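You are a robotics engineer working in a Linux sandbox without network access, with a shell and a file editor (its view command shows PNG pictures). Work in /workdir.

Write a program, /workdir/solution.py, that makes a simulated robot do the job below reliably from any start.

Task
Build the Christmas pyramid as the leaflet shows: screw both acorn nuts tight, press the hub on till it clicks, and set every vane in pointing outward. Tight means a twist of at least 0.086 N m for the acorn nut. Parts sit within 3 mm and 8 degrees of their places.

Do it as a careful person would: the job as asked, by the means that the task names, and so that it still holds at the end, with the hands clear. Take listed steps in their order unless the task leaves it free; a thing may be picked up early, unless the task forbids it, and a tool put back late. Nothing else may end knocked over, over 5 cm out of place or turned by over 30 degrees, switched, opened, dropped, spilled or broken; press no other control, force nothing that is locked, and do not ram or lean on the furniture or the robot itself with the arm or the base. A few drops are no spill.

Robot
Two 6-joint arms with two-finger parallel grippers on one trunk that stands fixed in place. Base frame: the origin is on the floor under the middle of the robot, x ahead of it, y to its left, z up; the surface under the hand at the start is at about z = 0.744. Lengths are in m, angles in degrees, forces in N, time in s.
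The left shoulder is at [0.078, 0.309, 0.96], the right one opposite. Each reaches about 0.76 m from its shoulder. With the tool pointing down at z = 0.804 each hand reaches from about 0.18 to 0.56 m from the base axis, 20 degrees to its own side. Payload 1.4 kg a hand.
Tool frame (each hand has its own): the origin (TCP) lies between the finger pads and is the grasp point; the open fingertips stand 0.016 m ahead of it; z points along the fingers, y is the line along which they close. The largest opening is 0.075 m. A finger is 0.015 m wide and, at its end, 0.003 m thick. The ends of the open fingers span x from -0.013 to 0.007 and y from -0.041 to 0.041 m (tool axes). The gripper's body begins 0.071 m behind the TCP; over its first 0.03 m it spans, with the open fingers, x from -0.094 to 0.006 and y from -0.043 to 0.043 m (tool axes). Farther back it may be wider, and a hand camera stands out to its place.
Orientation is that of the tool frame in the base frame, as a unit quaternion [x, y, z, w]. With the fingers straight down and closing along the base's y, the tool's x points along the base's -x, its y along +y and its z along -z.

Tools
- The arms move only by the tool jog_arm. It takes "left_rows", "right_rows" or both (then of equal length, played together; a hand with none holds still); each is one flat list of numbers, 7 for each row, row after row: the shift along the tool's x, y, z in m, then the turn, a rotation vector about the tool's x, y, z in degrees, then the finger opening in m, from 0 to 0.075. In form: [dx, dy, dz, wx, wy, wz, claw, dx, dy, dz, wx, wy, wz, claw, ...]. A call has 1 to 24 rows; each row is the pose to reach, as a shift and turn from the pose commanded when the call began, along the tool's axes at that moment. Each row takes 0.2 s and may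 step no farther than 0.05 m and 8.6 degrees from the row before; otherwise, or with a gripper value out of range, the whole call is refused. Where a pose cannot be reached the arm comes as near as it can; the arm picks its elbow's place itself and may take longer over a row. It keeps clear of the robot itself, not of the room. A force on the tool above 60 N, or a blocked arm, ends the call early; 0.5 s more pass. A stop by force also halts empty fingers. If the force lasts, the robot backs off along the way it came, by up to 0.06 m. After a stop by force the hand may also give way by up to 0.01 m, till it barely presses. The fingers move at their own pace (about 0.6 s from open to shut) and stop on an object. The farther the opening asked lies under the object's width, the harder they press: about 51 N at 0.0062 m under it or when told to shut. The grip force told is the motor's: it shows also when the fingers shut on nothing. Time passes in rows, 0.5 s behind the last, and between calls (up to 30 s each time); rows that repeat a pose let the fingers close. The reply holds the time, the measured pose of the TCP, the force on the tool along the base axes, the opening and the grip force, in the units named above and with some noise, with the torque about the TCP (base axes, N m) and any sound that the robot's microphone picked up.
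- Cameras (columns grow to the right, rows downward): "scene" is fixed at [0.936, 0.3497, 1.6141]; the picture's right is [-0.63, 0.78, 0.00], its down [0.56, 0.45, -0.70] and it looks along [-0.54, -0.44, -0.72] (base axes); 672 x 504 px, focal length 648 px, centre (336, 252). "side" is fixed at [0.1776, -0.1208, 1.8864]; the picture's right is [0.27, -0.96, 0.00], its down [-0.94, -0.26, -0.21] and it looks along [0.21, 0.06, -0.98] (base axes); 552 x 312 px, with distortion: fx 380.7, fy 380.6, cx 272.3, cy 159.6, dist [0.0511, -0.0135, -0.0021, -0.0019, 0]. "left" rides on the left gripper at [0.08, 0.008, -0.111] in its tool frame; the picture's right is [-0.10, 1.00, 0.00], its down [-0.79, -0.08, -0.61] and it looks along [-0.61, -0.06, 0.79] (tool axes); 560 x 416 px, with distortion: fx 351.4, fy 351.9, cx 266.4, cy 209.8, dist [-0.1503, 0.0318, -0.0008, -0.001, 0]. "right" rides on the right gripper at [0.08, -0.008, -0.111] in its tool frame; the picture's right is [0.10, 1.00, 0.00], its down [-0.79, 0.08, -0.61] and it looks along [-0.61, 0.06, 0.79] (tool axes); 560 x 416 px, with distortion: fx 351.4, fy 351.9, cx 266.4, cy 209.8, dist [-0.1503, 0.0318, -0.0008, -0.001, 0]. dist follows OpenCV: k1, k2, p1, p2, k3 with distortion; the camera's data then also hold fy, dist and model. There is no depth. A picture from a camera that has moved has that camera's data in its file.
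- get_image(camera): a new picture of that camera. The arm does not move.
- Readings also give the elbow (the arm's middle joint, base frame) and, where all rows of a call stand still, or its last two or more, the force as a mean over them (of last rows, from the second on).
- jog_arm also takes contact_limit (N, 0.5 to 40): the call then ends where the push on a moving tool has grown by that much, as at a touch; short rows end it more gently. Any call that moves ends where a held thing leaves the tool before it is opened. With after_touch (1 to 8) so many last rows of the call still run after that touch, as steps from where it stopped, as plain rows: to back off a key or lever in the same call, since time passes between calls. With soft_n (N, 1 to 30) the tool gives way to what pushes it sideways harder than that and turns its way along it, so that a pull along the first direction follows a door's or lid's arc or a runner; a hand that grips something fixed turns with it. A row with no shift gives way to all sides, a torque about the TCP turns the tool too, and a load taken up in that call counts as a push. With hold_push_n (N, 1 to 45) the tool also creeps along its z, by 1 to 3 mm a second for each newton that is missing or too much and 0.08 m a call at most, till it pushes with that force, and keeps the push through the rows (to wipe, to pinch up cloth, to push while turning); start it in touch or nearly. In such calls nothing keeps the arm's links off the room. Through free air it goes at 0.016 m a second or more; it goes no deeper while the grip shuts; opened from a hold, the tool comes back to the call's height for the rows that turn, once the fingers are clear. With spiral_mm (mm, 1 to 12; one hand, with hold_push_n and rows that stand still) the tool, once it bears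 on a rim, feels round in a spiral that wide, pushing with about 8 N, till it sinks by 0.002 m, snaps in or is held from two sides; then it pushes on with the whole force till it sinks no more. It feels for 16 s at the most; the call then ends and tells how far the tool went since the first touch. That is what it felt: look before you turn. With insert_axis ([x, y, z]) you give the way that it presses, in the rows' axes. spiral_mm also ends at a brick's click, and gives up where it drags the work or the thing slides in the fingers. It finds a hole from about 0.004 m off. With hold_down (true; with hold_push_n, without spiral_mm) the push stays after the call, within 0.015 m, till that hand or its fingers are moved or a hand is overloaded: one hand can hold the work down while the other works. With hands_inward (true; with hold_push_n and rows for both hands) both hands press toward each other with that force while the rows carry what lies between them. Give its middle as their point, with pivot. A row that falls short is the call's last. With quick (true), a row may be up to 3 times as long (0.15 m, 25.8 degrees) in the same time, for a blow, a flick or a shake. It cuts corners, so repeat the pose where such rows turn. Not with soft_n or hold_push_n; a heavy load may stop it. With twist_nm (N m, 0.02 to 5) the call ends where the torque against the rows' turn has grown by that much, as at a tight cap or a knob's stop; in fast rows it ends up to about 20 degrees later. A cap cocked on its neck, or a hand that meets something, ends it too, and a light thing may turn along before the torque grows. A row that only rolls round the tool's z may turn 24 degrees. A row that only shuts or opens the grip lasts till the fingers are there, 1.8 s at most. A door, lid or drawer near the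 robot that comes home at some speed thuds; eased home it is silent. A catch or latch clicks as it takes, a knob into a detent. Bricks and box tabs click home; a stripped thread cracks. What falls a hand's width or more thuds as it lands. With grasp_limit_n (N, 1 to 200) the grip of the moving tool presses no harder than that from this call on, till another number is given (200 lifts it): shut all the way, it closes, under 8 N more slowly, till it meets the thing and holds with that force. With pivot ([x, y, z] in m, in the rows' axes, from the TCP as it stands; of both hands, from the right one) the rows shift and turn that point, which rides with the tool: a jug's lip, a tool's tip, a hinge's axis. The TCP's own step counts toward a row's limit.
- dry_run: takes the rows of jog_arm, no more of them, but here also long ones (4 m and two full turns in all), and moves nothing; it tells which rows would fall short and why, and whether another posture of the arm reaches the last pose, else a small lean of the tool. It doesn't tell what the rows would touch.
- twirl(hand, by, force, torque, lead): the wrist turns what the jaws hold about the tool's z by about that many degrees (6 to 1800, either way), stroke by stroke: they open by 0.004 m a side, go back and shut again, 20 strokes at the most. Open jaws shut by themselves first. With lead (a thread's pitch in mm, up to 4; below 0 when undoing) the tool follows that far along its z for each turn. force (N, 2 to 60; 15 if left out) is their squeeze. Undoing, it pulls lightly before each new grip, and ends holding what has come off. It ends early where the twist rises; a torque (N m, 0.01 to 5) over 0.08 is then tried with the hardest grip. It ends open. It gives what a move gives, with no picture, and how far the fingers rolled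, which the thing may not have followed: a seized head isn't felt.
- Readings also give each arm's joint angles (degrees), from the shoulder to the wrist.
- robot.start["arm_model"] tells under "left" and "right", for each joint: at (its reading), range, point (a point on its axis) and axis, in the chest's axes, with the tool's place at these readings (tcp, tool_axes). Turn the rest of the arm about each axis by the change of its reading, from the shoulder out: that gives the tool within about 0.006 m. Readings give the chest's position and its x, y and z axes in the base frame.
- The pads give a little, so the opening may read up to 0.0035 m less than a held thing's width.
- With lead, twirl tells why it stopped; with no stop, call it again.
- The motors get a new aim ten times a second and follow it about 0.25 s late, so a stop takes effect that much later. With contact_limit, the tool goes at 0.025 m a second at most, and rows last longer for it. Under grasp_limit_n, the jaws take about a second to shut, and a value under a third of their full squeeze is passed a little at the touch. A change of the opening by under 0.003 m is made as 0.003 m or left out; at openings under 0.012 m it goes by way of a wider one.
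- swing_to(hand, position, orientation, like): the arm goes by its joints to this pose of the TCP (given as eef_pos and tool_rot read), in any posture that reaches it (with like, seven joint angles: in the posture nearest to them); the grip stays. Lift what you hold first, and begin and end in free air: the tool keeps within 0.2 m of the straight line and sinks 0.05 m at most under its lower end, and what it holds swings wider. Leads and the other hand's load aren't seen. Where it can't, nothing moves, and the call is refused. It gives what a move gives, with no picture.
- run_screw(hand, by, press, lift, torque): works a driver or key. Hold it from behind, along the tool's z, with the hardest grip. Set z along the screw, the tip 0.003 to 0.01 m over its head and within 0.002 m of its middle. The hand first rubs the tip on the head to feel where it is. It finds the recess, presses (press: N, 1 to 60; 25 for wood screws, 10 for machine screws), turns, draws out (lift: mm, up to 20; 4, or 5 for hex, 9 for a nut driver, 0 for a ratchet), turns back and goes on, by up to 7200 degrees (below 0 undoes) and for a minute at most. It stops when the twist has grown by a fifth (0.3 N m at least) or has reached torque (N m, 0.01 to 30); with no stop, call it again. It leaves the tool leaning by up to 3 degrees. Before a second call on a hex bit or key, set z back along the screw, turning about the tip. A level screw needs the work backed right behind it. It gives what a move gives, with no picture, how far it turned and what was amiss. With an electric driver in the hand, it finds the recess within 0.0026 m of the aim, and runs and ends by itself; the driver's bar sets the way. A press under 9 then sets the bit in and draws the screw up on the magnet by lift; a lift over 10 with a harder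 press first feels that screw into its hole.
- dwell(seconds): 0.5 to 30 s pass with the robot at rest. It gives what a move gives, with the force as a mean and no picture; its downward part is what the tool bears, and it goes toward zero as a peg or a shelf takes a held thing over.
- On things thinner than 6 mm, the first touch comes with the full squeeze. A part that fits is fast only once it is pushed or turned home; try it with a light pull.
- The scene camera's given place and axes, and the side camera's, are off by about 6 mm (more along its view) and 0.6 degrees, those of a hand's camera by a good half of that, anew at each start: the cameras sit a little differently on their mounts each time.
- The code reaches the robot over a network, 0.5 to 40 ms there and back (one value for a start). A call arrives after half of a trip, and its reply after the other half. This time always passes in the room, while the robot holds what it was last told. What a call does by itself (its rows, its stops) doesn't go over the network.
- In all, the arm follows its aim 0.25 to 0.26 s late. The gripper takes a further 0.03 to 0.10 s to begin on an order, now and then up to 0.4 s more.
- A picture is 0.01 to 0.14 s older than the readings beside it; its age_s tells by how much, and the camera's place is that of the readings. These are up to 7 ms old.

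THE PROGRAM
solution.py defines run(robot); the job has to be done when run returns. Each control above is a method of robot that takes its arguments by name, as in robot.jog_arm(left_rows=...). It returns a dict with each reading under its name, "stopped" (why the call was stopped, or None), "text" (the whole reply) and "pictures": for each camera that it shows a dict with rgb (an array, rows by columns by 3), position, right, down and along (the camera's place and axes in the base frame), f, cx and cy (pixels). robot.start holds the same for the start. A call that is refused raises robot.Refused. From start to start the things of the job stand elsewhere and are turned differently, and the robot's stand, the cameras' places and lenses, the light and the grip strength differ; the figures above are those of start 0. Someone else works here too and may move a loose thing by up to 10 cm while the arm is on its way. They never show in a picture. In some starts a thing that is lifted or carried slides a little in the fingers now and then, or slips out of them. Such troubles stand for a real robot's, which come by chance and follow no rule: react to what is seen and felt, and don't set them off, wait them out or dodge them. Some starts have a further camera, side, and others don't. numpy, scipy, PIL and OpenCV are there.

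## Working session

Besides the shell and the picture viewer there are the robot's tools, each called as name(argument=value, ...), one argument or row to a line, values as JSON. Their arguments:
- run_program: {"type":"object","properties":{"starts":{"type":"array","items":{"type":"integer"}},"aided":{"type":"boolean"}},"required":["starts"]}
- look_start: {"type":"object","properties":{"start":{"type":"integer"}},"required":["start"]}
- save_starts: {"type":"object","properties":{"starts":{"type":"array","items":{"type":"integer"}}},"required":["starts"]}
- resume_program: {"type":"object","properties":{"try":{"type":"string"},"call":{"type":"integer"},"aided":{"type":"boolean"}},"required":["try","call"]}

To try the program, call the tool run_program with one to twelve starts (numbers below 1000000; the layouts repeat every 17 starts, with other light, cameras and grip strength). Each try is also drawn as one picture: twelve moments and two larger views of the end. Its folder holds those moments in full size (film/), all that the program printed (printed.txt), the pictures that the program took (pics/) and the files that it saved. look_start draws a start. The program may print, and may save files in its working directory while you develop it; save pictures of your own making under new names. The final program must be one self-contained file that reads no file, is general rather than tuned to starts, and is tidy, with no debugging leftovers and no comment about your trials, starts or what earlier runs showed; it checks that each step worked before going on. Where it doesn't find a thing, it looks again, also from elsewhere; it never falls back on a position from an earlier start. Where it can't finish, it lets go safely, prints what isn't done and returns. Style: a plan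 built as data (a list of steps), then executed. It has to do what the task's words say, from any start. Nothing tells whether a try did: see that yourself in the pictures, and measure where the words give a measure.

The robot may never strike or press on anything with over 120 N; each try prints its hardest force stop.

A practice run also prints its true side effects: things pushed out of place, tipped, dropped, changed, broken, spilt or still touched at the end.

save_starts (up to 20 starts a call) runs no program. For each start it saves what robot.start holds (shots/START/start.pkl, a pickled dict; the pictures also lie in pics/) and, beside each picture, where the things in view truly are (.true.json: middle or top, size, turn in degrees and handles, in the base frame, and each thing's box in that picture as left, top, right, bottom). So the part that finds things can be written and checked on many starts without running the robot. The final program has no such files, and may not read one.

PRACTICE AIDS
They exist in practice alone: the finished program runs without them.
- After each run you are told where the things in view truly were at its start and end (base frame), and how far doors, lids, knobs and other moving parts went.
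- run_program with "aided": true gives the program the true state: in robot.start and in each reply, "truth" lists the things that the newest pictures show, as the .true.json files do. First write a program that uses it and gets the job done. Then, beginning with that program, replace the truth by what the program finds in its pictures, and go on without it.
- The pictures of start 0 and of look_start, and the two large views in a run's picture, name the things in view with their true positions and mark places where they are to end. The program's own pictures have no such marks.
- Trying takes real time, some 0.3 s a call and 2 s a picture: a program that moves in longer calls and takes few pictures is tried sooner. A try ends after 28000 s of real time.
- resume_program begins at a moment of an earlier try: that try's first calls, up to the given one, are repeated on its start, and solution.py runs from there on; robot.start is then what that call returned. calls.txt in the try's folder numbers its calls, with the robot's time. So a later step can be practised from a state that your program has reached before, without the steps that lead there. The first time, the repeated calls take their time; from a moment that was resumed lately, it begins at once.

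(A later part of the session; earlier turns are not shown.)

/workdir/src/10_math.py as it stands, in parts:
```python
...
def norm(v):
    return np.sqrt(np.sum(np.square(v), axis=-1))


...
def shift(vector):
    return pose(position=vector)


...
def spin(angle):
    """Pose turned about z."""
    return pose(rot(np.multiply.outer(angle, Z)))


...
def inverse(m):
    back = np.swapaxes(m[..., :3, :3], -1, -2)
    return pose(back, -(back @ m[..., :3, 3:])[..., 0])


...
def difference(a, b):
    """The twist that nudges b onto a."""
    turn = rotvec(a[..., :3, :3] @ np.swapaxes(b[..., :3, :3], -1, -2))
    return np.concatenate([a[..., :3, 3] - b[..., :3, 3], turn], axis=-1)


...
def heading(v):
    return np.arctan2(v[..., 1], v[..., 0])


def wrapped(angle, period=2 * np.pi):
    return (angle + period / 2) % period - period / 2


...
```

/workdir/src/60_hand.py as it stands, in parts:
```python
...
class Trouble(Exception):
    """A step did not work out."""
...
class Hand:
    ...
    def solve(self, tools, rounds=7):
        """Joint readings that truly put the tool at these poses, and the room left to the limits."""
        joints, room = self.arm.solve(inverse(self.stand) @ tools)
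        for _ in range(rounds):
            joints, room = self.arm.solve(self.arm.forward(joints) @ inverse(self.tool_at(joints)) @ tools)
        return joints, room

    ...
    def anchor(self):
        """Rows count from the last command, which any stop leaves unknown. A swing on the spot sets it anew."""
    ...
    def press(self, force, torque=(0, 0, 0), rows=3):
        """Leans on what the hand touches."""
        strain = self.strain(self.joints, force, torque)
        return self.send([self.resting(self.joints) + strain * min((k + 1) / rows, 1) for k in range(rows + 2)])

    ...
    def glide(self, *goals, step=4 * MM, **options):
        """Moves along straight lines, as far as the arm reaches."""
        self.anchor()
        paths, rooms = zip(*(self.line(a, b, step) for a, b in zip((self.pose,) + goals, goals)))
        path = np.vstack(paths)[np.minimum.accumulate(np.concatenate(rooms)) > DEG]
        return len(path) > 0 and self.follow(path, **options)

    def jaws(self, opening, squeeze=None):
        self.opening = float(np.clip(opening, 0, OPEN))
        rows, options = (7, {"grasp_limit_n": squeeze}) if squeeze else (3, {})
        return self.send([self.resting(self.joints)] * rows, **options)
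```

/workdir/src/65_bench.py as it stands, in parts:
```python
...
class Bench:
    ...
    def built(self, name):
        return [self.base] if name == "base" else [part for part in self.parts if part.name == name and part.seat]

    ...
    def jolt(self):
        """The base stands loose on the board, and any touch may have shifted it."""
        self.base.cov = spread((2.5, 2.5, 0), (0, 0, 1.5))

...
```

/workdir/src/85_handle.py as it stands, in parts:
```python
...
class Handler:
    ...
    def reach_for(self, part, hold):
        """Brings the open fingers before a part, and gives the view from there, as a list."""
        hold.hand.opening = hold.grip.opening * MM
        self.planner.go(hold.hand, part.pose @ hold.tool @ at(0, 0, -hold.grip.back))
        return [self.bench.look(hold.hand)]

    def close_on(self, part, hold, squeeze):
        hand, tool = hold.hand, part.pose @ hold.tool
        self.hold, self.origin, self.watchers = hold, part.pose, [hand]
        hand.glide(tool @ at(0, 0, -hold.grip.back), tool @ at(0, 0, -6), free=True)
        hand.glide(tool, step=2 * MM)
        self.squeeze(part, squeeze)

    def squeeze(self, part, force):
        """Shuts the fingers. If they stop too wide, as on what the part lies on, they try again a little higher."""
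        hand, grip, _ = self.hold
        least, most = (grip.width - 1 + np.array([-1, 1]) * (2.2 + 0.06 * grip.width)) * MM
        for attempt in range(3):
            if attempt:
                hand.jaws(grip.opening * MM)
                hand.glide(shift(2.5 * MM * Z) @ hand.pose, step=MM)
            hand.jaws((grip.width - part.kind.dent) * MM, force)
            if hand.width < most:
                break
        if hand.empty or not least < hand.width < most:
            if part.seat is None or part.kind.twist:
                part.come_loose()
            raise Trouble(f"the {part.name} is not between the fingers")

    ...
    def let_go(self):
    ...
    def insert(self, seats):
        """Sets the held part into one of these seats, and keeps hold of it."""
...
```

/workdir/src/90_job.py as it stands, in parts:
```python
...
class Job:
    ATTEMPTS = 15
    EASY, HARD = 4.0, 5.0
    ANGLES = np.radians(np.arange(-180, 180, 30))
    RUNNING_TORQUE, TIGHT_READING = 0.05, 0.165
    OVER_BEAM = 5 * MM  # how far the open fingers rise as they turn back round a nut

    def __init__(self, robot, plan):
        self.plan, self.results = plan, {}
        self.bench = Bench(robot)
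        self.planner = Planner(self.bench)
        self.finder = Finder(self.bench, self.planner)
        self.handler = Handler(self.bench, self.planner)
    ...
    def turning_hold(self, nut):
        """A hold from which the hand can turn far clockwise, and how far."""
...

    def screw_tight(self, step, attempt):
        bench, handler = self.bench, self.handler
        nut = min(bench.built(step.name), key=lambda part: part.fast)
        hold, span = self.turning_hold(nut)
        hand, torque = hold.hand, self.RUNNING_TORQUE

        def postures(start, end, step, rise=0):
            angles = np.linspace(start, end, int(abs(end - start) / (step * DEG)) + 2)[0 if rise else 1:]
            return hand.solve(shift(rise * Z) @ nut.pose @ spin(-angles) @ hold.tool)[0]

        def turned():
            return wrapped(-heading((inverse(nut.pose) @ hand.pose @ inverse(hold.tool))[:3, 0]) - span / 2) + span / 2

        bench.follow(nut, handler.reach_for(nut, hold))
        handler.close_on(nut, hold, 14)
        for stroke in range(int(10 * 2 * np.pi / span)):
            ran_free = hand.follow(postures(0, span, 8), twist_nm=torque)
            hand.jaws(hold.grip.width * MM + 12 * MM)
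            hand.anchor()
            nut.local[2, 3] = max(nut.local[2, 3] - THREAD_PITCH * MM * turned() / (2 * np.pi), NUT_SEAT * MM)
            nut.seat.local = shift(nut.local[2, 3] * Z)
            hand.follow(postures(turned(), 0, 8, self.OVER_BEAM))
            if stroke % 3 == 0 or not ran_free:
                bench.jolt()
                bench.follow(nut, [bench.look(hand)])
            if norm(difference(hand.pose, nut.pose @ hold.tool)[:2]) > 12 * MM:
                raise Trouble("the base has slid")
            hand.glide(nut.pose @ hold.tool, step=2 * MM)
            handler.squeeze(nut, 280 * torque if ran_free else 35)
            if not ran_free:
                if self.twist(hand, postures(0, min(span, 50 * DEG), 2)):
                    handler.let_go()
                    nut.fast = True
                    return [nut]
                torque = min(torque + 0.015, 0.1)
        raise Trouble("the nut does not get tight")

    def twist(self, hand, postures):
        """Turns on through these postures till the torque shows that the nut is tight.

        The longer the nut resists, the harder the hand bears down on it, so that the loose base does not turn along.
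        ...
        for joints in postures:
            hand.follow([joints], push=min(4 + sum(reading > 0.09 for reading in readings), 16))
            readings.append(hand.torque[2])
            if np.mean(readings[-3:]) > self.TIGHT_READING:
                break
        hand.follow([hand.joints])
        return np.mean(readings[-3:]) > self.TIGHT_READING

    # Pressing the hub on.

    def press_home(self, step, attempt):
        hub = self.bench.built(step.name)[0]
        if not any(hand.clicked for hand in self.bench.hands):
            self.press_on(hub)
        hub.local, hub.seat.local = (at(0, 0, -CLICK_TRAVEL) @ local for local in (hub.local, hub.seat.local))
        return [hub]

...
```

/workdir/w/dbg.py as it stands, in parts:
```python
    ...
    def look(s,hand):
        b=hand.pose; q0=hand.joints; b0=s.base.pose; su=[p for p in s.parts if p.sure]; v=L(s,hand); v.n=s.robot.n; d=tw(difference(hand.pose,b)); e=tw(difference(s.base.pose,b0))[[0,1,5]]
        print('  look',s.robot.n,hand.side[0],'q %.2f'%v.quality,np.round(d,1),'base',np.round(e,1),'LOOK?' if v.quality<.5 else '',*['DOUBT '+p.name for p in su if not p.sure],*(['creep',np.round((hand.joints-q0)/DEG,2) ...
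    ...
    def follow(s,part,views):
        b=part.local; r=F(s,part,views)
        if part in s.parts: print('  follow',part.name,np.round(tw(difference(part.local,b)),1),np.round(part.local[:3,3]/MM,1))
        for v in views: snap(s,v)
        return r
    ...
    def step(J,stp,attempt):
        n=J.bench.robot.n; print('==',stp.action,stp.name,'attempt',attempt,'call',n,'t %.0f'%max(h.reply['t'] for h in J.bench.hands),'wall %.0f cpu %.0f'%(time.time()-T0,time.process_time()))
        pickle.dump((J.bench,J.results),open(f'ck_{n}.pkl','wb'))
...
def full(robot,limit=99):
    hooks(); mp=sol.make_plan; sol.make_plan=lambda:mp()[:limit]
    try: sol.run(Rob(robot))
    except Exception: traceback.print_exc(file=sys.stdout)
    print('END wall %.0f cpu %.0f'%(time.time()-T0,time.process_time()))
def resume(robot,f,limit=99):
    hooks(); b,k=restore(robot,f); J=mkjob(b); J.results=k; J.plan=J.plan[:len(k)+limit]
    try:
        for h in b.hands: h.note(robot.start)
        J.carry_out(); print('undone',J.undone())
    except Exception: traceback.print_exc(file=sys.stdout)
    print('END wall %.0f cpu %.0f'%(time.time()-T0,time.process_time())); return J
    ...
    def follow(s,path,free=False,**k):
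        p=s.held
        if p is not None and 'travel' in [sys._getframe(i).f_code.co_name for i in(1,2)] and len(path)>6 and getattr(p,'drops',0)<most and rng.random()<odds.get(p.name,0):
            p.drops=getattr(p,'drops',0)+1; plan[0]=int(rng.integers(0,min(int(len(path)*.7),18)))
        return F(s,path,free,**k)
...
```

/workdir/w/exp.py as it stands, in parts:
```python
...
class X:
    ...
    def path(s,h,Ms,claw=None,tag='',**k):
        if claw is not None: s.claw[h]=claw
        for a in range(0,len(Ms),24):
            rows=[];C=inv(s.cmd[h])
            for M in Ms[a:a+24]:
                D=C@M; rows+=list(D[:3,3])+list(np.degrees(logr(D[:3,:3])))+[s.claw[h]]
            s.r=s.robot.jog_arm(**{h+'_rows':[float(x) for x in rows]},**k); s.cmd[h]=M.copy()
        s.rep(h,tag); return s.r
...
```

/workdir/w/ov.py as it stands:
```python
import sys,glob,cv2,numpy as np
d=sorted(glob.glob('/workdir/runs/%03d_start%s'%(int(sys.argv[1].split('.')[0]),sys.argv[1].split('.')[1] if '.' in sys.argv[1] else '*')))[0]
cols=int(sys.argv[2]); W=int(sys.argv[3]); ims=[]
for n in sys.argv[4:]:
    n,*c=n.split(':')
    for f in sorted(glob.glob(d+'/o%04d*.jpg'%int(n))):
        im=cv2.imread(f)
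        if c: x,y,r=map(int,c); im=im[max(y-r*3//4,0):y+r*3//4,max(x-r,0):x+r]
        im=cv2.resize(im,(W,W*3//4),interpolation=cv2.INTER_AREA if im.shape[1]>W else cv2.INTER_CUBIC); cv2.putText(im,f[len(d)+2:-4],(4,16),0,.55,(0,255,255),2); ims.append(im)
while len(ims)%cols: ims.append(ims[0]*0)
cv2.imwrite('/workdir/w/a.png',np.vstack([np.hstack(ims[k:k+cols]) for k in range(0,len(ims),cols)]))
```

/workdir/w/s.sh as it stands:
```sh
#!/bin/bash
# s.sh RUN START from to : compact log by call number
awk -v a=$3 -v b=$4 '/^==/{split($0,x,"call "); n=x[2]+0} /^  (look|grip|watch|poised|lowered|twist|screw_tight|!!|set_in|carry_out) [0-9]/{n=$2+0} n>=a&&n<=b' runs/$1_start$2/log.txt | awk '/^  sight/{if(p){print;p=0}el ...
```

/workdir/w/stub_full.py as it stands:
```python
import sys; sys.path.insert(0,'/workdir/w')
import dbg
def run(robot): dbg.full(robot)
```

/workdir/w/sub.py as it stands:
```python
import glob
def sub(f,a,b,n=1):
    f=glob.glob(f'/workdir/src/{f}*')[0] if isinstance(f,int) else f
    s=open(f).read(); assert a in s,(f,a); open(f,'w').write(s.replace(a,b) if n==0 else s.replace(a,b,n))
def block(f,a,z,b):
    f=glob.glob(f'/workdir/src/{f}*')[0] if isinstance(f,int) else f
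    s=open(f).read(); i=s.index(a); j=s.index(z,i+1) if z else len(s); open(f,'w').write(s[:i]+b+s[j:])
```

```bash
cd /workdir && X='look' W=100 bash w/s.sh 053 127 385 440 | head -30; echo; X='look' W=100 bash w/s.sh 053 130 26 66 | head -24; echo; X='look' W=100 bash w/s.sh 053 129 601 660 | head -30; cd w; python ov.py 53.127 4 400 405 410 $(awk '/^ inspect nut/{f=1} f&&/look/{print $2; if(++n==2) exit}' <(sed -n '/not between/,$p' ../runs/053_start127/log.txt)); cp a.png b.png;  python ov.py 53.130 4 400 $(grep -B1 "^  pick carousel" ../runs/053_start130/log.txt | awk '/look/{print $2}' | head -4); python -c "
import cv2,numpy as np; cv2.imwrite('a.png',np.vstack([cv2.imread('b.png'),cv2.imread('a.png')]))"
```

```text
 grip 386 [1.7 1. 1.4 0 -0.4 0] w 21.8
 watch 390 2 angle 83 dist 309
 follow pillar [0 0.2 -0.1 0.1 0 0] [0 74.2 5.9]
 sight nut q 0.79 74 [-1.4 0.1 1.5 -0.4 -2.2 0.4] 0.78/26 0.75/48
 poised 396 [-0.1 -0.1 0 0 0 0.1]
 lowered 398 True [-0.7 -0.1 -1.6 -0.2 0 -0.1] w 21.8
 follow pillar [0.3 -0.1 0.1 -0.1 -0.8 0] [0.3 74.1 5.9]
 sight nut q 0.80 66 [0.2 0 -0.8 -0.2 -3.5 0.2] 0.80/20 0.78/46
 sits [0.3 -0.1 0.6 -0.4 -0.7 0]
 wind 402 j6 -21.9 w 21.8
 follow pillar [-0.5 -0.1 0.1 -0.1 0.6 0] [-0.2 73.9 6.]
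 still_there nut q 0.83 69 [-0.3 0.5 0.4 0.4 -0.3 0]
== screw tight nut attempt 0 call 405 t 841
 choose turning_hold nut R pose 8 grip 0 yaw 315 lean 46 cost 7.2
 follow nut [-0.2 1.4 0.2 0 0 0] [0 0.9 140]
 jaws 414 w 6.8
screw tight nut: the nut is not between the fingers
== set in nut attempt 1 call 416 t 865
 inspect nut [2. 73. 146.] tilt 0
 examine 0.75 nut [3. 71. 146.] tilt 1
 sits [0.5 -1. 0.9 0.4 -1.1 0]
== screw tight nut attempt 1 call 421 t 877
 choose turning_hold nut L pose 8 grip 0 yaw 15 lean 62 cost 7.4
 follow nut [-0.6 -0.8 0 0 0 0] [-0.6 -0.8 136.8]
 jaws 430 w 22.4
 grip 430 [-1. 1.3 -2.3 0.3 0.2 0] w 22.4
 !! 431 jog_arm ['stopped in row 2 (left hand): the torque grew by the amount asked; the commanded p
 screw_tight 431 j6 50.8 w 22.4
 follow nut [-0.1 0.2 1.1 0 0.1 0] [-0.6 -0.6 137.9]
 grip 437 [-0.6 1.4 -2.2 0.2 0.3 0] w 21.9

 find_shelf trunk q 0.77 80 [3. 0 -1.8 0 0 0.2] 0.85/28 0.71/52
== set in carousel attempt 0 call 26 t 65
 inspect tea light [-82. 402. -2.] tilt 35
 examine 0.72 tea light [-82. 402. -2.] tilt 35
 inspect nut [-59. 280 1.] tilt 0
 examine 0.80 nut [-60 280 1.] tilt 0
 inspect nut [53. 319. 1.] tilt 0
 examine 0.79 nut [53. 319. 1.] tilt 0
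 choose take carousel L pose 0 grip 0 yaw 165 lean -14 cost 0.9
 still_there carousel q 0.15 532 [2.7 -2.7 1.3 -0.9 1. 2.1]
 pick carousel q 0.17 512 [3.7 -8.1 -0.1 0.3 1.1 0.3]
set in carousel: the carousel is not where it was
== set in carousel attempt 1 call 43 t 116
 inspect carousel [70 173. 1.] tilt 0
 examine 0.51 carousel [73. 146. 0] tilt 2
 examine 0.78 carousel [73. 146. 0] tilt 0
 choose take carousel L pose 0 grip 0 yaw 15 lean -14 cost 0.9
 still_there carousel q 0.20 335 [-2.6 -4.7 0 -2.2 -1.9 -1.9]
 pick carousel q 0.16 284 [-6.2 -4.4 -0.2 -0.2 -0.3 2.5]
set in carousel: the carousel is not where it was
== set in carousel attempt 2 call 49 t 138
 inspect carousel [73. 146. 0] tilt 0
 examine 0.66 carousel [103. 138. 0] tilt 0
 examine 0.80 carousel [102. 138. 0] tilt 0

 still_there beam q 0.86 422 [0.2 -0.6 -0.3 -0.1 -0.7 -0.1] 0.85/196 0.86/226
== set in nut attempt 0 call 601 t 1360
 choose take nut L pose 0 grip 0 yaw 0 lean -180 cost inf
 choose take nut L pose 1 grip 0 yaw 0 lean -140 cost 0.8
 choose stopover nut L pose 9 grip 0 yaw 0 lean -116 cost 7.5
 pick nut q 0.77 62 [-0.2 -0.4 -0.2 0.5 -0.1 1.2]
 jaws 608 w 22.0
 grip 608 [0.8 1.1 1.3 0.1 -0.3 -0.2] w 22.0
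 put_down [89. 308. 26.] [-0.01 -0.98 -0.19]
 sight nut q 0.84 40 [-0.7 -0.1 1.1 -0.1 -0.1 0.4]
 inspect nut [89. 308. 26.] tilt 101
 examine 0.72 nut [90 308. 26.] tilt 102
 choose take nut L pose 1 grip 0 yaw 180 lean 76 cost 2.9
 pick nut q 0.77 112 [0.2 0.3 0.1 1.2 -0.1 0.3]
 jaws 626 w 31.7
 jaws 629 w 31.7
 jaws 632 w 31.7
set in nut: the nut is not between the fingers
== set in nut attempt 1 call 634 t 1444
 inspect nut [90 308. 26.] tilt 103
 examine 0.73 nut [90 308. 26.] tilt 102
 choose take nut L pose 1 grip 0 yaw 0 lean -62 cost 3.3
 pick nut q 0.81 63 [0.2 -0.7 -0.3 -0.3 0.1 -0.6]
 jaws 644 w 31.7
 jaws 647 w 22.0
 grip 647 [0.8 -0.8 4.4 -0.1 -0.2 0.3] w 22.0
 watch 652 2 angle 92 dist 247
 follow pillar [-0.1 0 0 0.2 0.1 0] [-0.1 74. 6.]
 sight nut q 0.86 70 [-2.2 0 0.8 -0.1 -1.1 -0.8] 0.83/34 0.86/36
 poised 660 [-0.7 0.1 -0.4 0.1 -0.1 -0.2]
```

View /workdir/w/a.png

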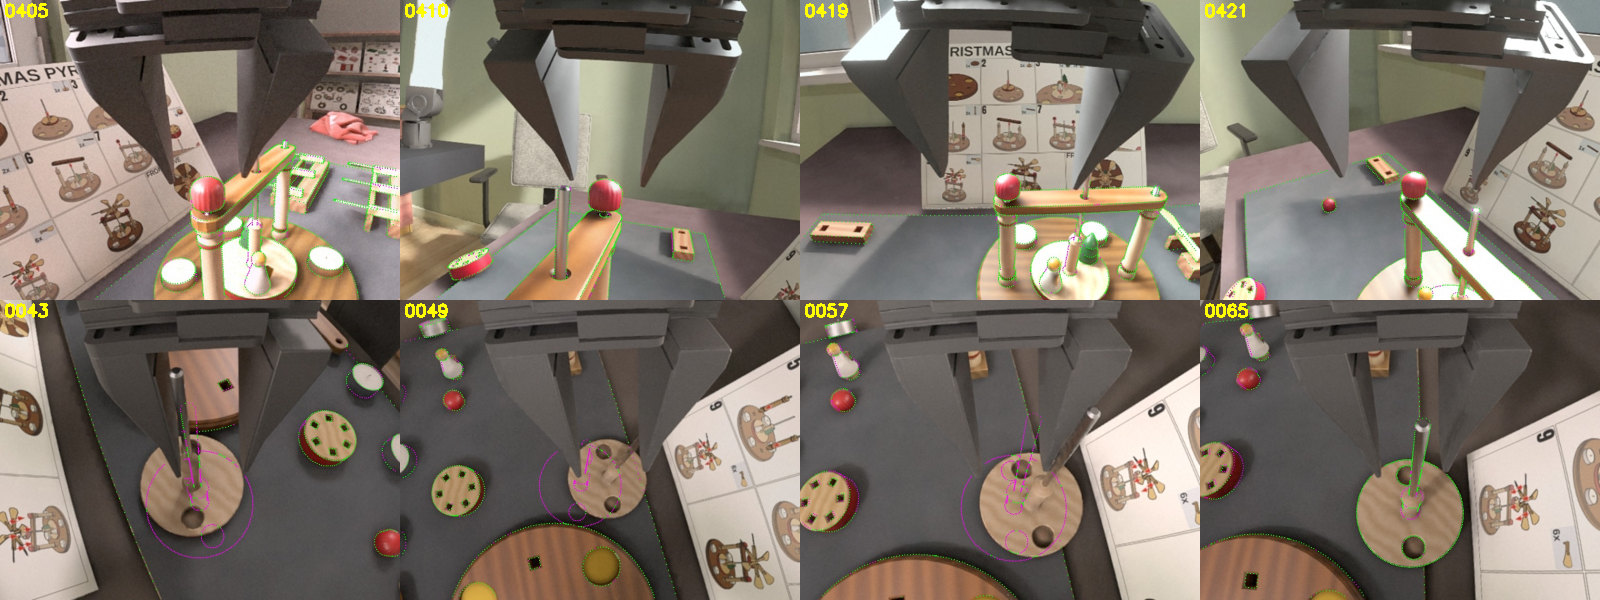

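```bash
cd /workdir/w && cat > e131.py <<'E'
from sub import *
block(90,'    def screw_tight(','    # Pressing the hub on.','''    def screw_tight(self, step, attempt):
        """Runs the nut down in quick strokes with a light grip. Once it resists, turns on slowly with a hard one."""
        bench, handler = self.bench, self.handler
        nut = min(bench.built(step.name), key=lambda part: part.fast)
        hold, span = self.turning_hold(nut)
        hand, torque, resists = hold.hand, self.RUNNING_TORQUE, False

        def postures(start, end, step, rise=0):
            angles = np.linspace(start, end, int(abs(end - start) / (step * DEG)) + 2)[0 if rise else 1:]
            return hand.solve(shift(rise * Z) @ nut.pose @ spin(-angles) @ hold.tool)[0]

        def turned():
            return wrapped(-heading((inverse(nut.pose) @ hand.pose @ inverse(hold.tool))[:3, 0]) - span / 2) + span / 2

        bench.follow(nut, handler.reach_for(nut, hold))
        handler.close_on(nut, hold, 280 * torque)
        for stroke in range(int(14 * 2 * np.pi / span)):
            if resists:
                reading = self.twist(hand, postures(0, min(span, 40 * DEG), 2))
                if reading > self.TIGHT_READING:
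                    break
                resists, torque = reading > self.SNUG_READING, min(torque + 0.015, 0.1)
            else:
                resists = not hand.follow(postures(0, span, 8), push=60 * torque, twist_nm=torque)
            hand.jaws(hold.grip.width * MM + 12 * MM)
            hand.anchor()
            nut.local[2, 3] = max(nut.local[2, 3] - THREAD_PITCH * MM * turned() / (2 * np.pi), NUT_SEAT * MM)
            nut.seat.local = shift(nut.local[2, 3] * Z)
            hand.follow(postures(turned(), 0, 8, self.OVER_BEAM))
            if stroke % 3 == 0 or resists:
                bench.jolt()
                bench.follow(nut, [bench.look(hand)])
            if norm(difference(hand.pose, nut.pose @ hold.tool)[:2]) > 12 * MM:
                raise Trouble("the base has slid")
            hand.glide(nut.pose @ hold.tool, step=2 * MM)
            handler.squeeze(nut, 35 if resists else 280 * torque)
        else:
            raise Trouble("the nut does not get tight")
        # Tightening may draw the pillar up out of its socket.
        for force in (14, 0):
            hand.press(-force * Z)
        handler.let_go()
        nut.fast = True
        return [nut]

    def twist(self, hand, postures):
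        """Turns on through these postures, or till the nut is tight. Gives the torque that was read last.

        The longer the nut resists, the harder the hand bears down on it, so that the loose base does not turn along.
        """
        readings = [0.0, 0.0]
        for joints in postures:
            hand.follow([joints], push=min(4 + sum(reading > self.SNUG_READING for reading in readings), 16))
            readings.append(hand.torque[2])
            if np.mean(readings[-3:]) > self.TIGHT_READING:
                break
        hand.follow([hand.joints])
        return np.mean(readings[-3:])

''')
sub(90,"RUNNING_TORQUE, TIGHT_READING = 0.05, 0.165","RUNNING_TORQUE, SNUG_READING, TIGHT_READING = 0.05, 0.085, 0.165")
sub(85,'''        for attempt in range(3):
            if attempt:
                hand.jaws(grip.opening * MM)
                hand.glide(shift(2.5 * MM * Z) @ hand.pose, step=MM)
''','''        for rise in (0, 3 * MM, 6 * MM):
            if rise:
                hand.jaws(grip.opening * MM)
                hand.glide(shift(rise * Z) @ tool, step=MM)
''')
sub(85,'''        hand, grip, _ = self.hold
        least, most''','''        hand, grip, tool = self.hold.hand, self.hold.grip, self.hold.hand.pose
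        least, most''')
E
python e131.py; awk 'length>120' ../src/*.py; export OMP_NUM_THREADS=1 OPENBLAS_NUM_THREADS=1; timeout 500 python mock.py 9 2>&1 | grep -v snap | tail -1 | cut -c1-60; cd ..; cat > solution.py <<'E'
import sys; sys.path.insert(0,'/workdir/w')
import dbg
def run(robot): dbg.full(robot,17)
E
```

```text
9 ok cpu 37 t 1529 calls 784 car:R58/2.5 [90 29] spr:L54/3.8
```

```bash
cd /workdir && grep "== screw" runs/053_start134/log.txt runs/053_start127/log.txt | cut -c1-90; N=$(grep "== screw" runs/053_start134/log.txt | tail -1 | sed -E 's/.*call ([0-9]+).*/\1/'); cat > solution.py <<E
import sys; sys.path.insert(0,'/workdir/w')
import dbg
def run(robot): dbg.resume(robot,'053_start134/ck_$N.pkl',1)
E
cat solution.py
```

```text
runs/053_start134/log.txt:== screw tight nut attempt 0 call 369 t 830 wall 1495 cpu 86
runs/053_start134/log.txt:== screw tight nut attempt 0 call 507 t 1153 wall 2502 cpu 96
runs/053_start127/log.txt:== screw tight nut attempt 0 call 405 t 841 wall 1633 cpu 75
runs/053_start127/log.txt:== screw tight nut attempt 1 call 421 t 877 wall 1685 cpu 78
runs/053_start127/log.txt:== screw tight nut attempt 0 call 731 t 1344 wall 3185 cpu 89
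import sys; sys.path.insert(0,'/workdir/w')
import dbg
def run(robot): dbg.resume(robot,'053_start134/ck_507.pkl',1)
```

resume_program(
  try="053_start134",
  call=507,
)

```text
start 134: the program ran to its end; ended at 1458 s after 143 calls; force stops 0; side effects: none; picture: runs/054_start134/film.png
truly, at the start (base frame, m): carousel with spindle middle [0.535, 0.201, 0.826], turned -56.0 degrees; turned angel middle [0.445, 0.31, 0.771], turned -26.0 degrees; turned spruce middle [0.362, 0.324, 0.772], turned 13.0 degrees; turned pillar middle [0.548, 0.302, 0.82], turned -86.0 degrees; turned pillar middle [0.543, 0.362, 0.82], turned -86.0 degrees; cross beam middle [0.32, -0.015, 0.76], turned -86.0 degrees; pyramid vane middle [0.543, -0.18, 0.773], turned 4.0 degrees; pyramid vane middle [0.549, -0.259, 0.773], turned 4.0 degrees; pyramid vane middle [0.554, -0.339, 0.773], turned 4.0 degrees; pyramid vane middle [0.393, -0.19, 0.773], turned 4.0 degrees; pyramid vane middle [0.399, -0.27, 0.773], turned 4.0 degrees; pyramid vane middle [0.405, -0.35, 0.773], turned 4.0 degrees; wax tea light middle [0.273, 0.221, 0.751], turned -69.0 degrees; wax tea light middle [0.347, 0.253, 0.755], turned 43.0 degrees; wax tea light middle [0.477, 0.407, 0.751], turned -170.0 degrees; wax tea light middle [0.306, 0.377, 0.755], turned 52.0 degrees
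truly, at the end (base frame, m): carousel with spindle middle [0.479, -0.004, 0.847], turned -84.0 degrees; turned angel middle [0.51, -0.001, 0.795], turned -45.0 degrees; turned spruce middle [0.449, -0.007, 0.796], turned 142.0 degrees; turned pillar middle [0.484, -0.078, 0.824], turned -90.0 degrees; turned pillar middle [0.474, 0.071, 0.824], turned -88.0 degrees; cross beam middle [0.479, -0.004, 0.882], turned -86.0 degrees; pyramid vane middle [0.543, -0.18, 0.773], turned 4.0 degrees; pyramid vane middle [0.549, -0.259, 0.773], turned 4.0 degrees; pyramid vane middle [0.554, -0.339, 0.773], turned 4.0 degrees; pyramid vane middle [0.393, -0.19, 0.773], turned 4.0 degrees; pyramid vane middle [0.399, -0.27, 0.773], turned 4.0 degrees; pyramid vane middle [0.405, -0.35, 0.773], turned 4.0 degrees; wax tea light middle [0.547, -0.05, 0.767], turned 174.0 degrees; wax tea light middle [0.541, 0.051, 0.767], turned -36.0 degrees; wax tea light middle [0.411, 0.043, 0.767], turned 139.0 degrees; wax tea light middle [0.417, -0.059, 0.767], turned -59.0 degrees
```

```bash
cd /workdir && grep "screw_tight\|twist\|!!" runs/054_start134/log.txt | sed -E 's/ +/ /g; s/\[ /[/g; s/ \]/]/g' | awk '/!!/{printf "STOP "; next} /screw_tight/{printf "\nS j6 %s Fz %s T %s ", $4,$12,$16; next} {printf "%s ",$16}' | tr -d ']'; echo; cp w/stub_full.py solution.py; rm -rf bak/src_c13 && cp -r src bak/src_c13
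```

```text
S j6 68.7 Fz 2.9 T 0.03 
S j6 68.3 Fz 1.9 T 0.1 
S j6 68.6 Fz 2. T 0.01 
S j6 68.4 Fz 4.5 T 0.03 
S j6 68.3 Fz 4. T 0.01 
S j6 68.1 Fz 4. T 0.01 
S j6 68.3 Fz 2.1 T 0.06 
S j6 68.4 Fz 2.2 T 0.03 
S j6 68.5 Fz 2.1 T 0.02 
S j6 68.3 Fz 2.3 T 0.02 
S j6 68.2 Fz 1.8 T 0. 
S j6 68.1 Fz 2.6 T 0.03 STOP 
S j6 -70.6 Fz -1.1 T -0.03 0. 0.03 0.01 0.04 0.03 0.04 0.01 0. 0.04 0. 0.04 0.05 0.04 0.05 0.04 0.02 0.02 0.02 0.03 0.03 0.04 0.01 
S j6 68.4 Fz 3.8 T 0.04 
S j6 68.2 Fz 2.3 T 0.07 
S j6 67.3 Fz 4. T 0.06 STOP 
S j6 -49.8 Fz 0.6 T -0.01 0.13 0.05 0.03 0.05 0.1 0.09 0.12 0.06 0.18 0.23 0.15 0.06 
```

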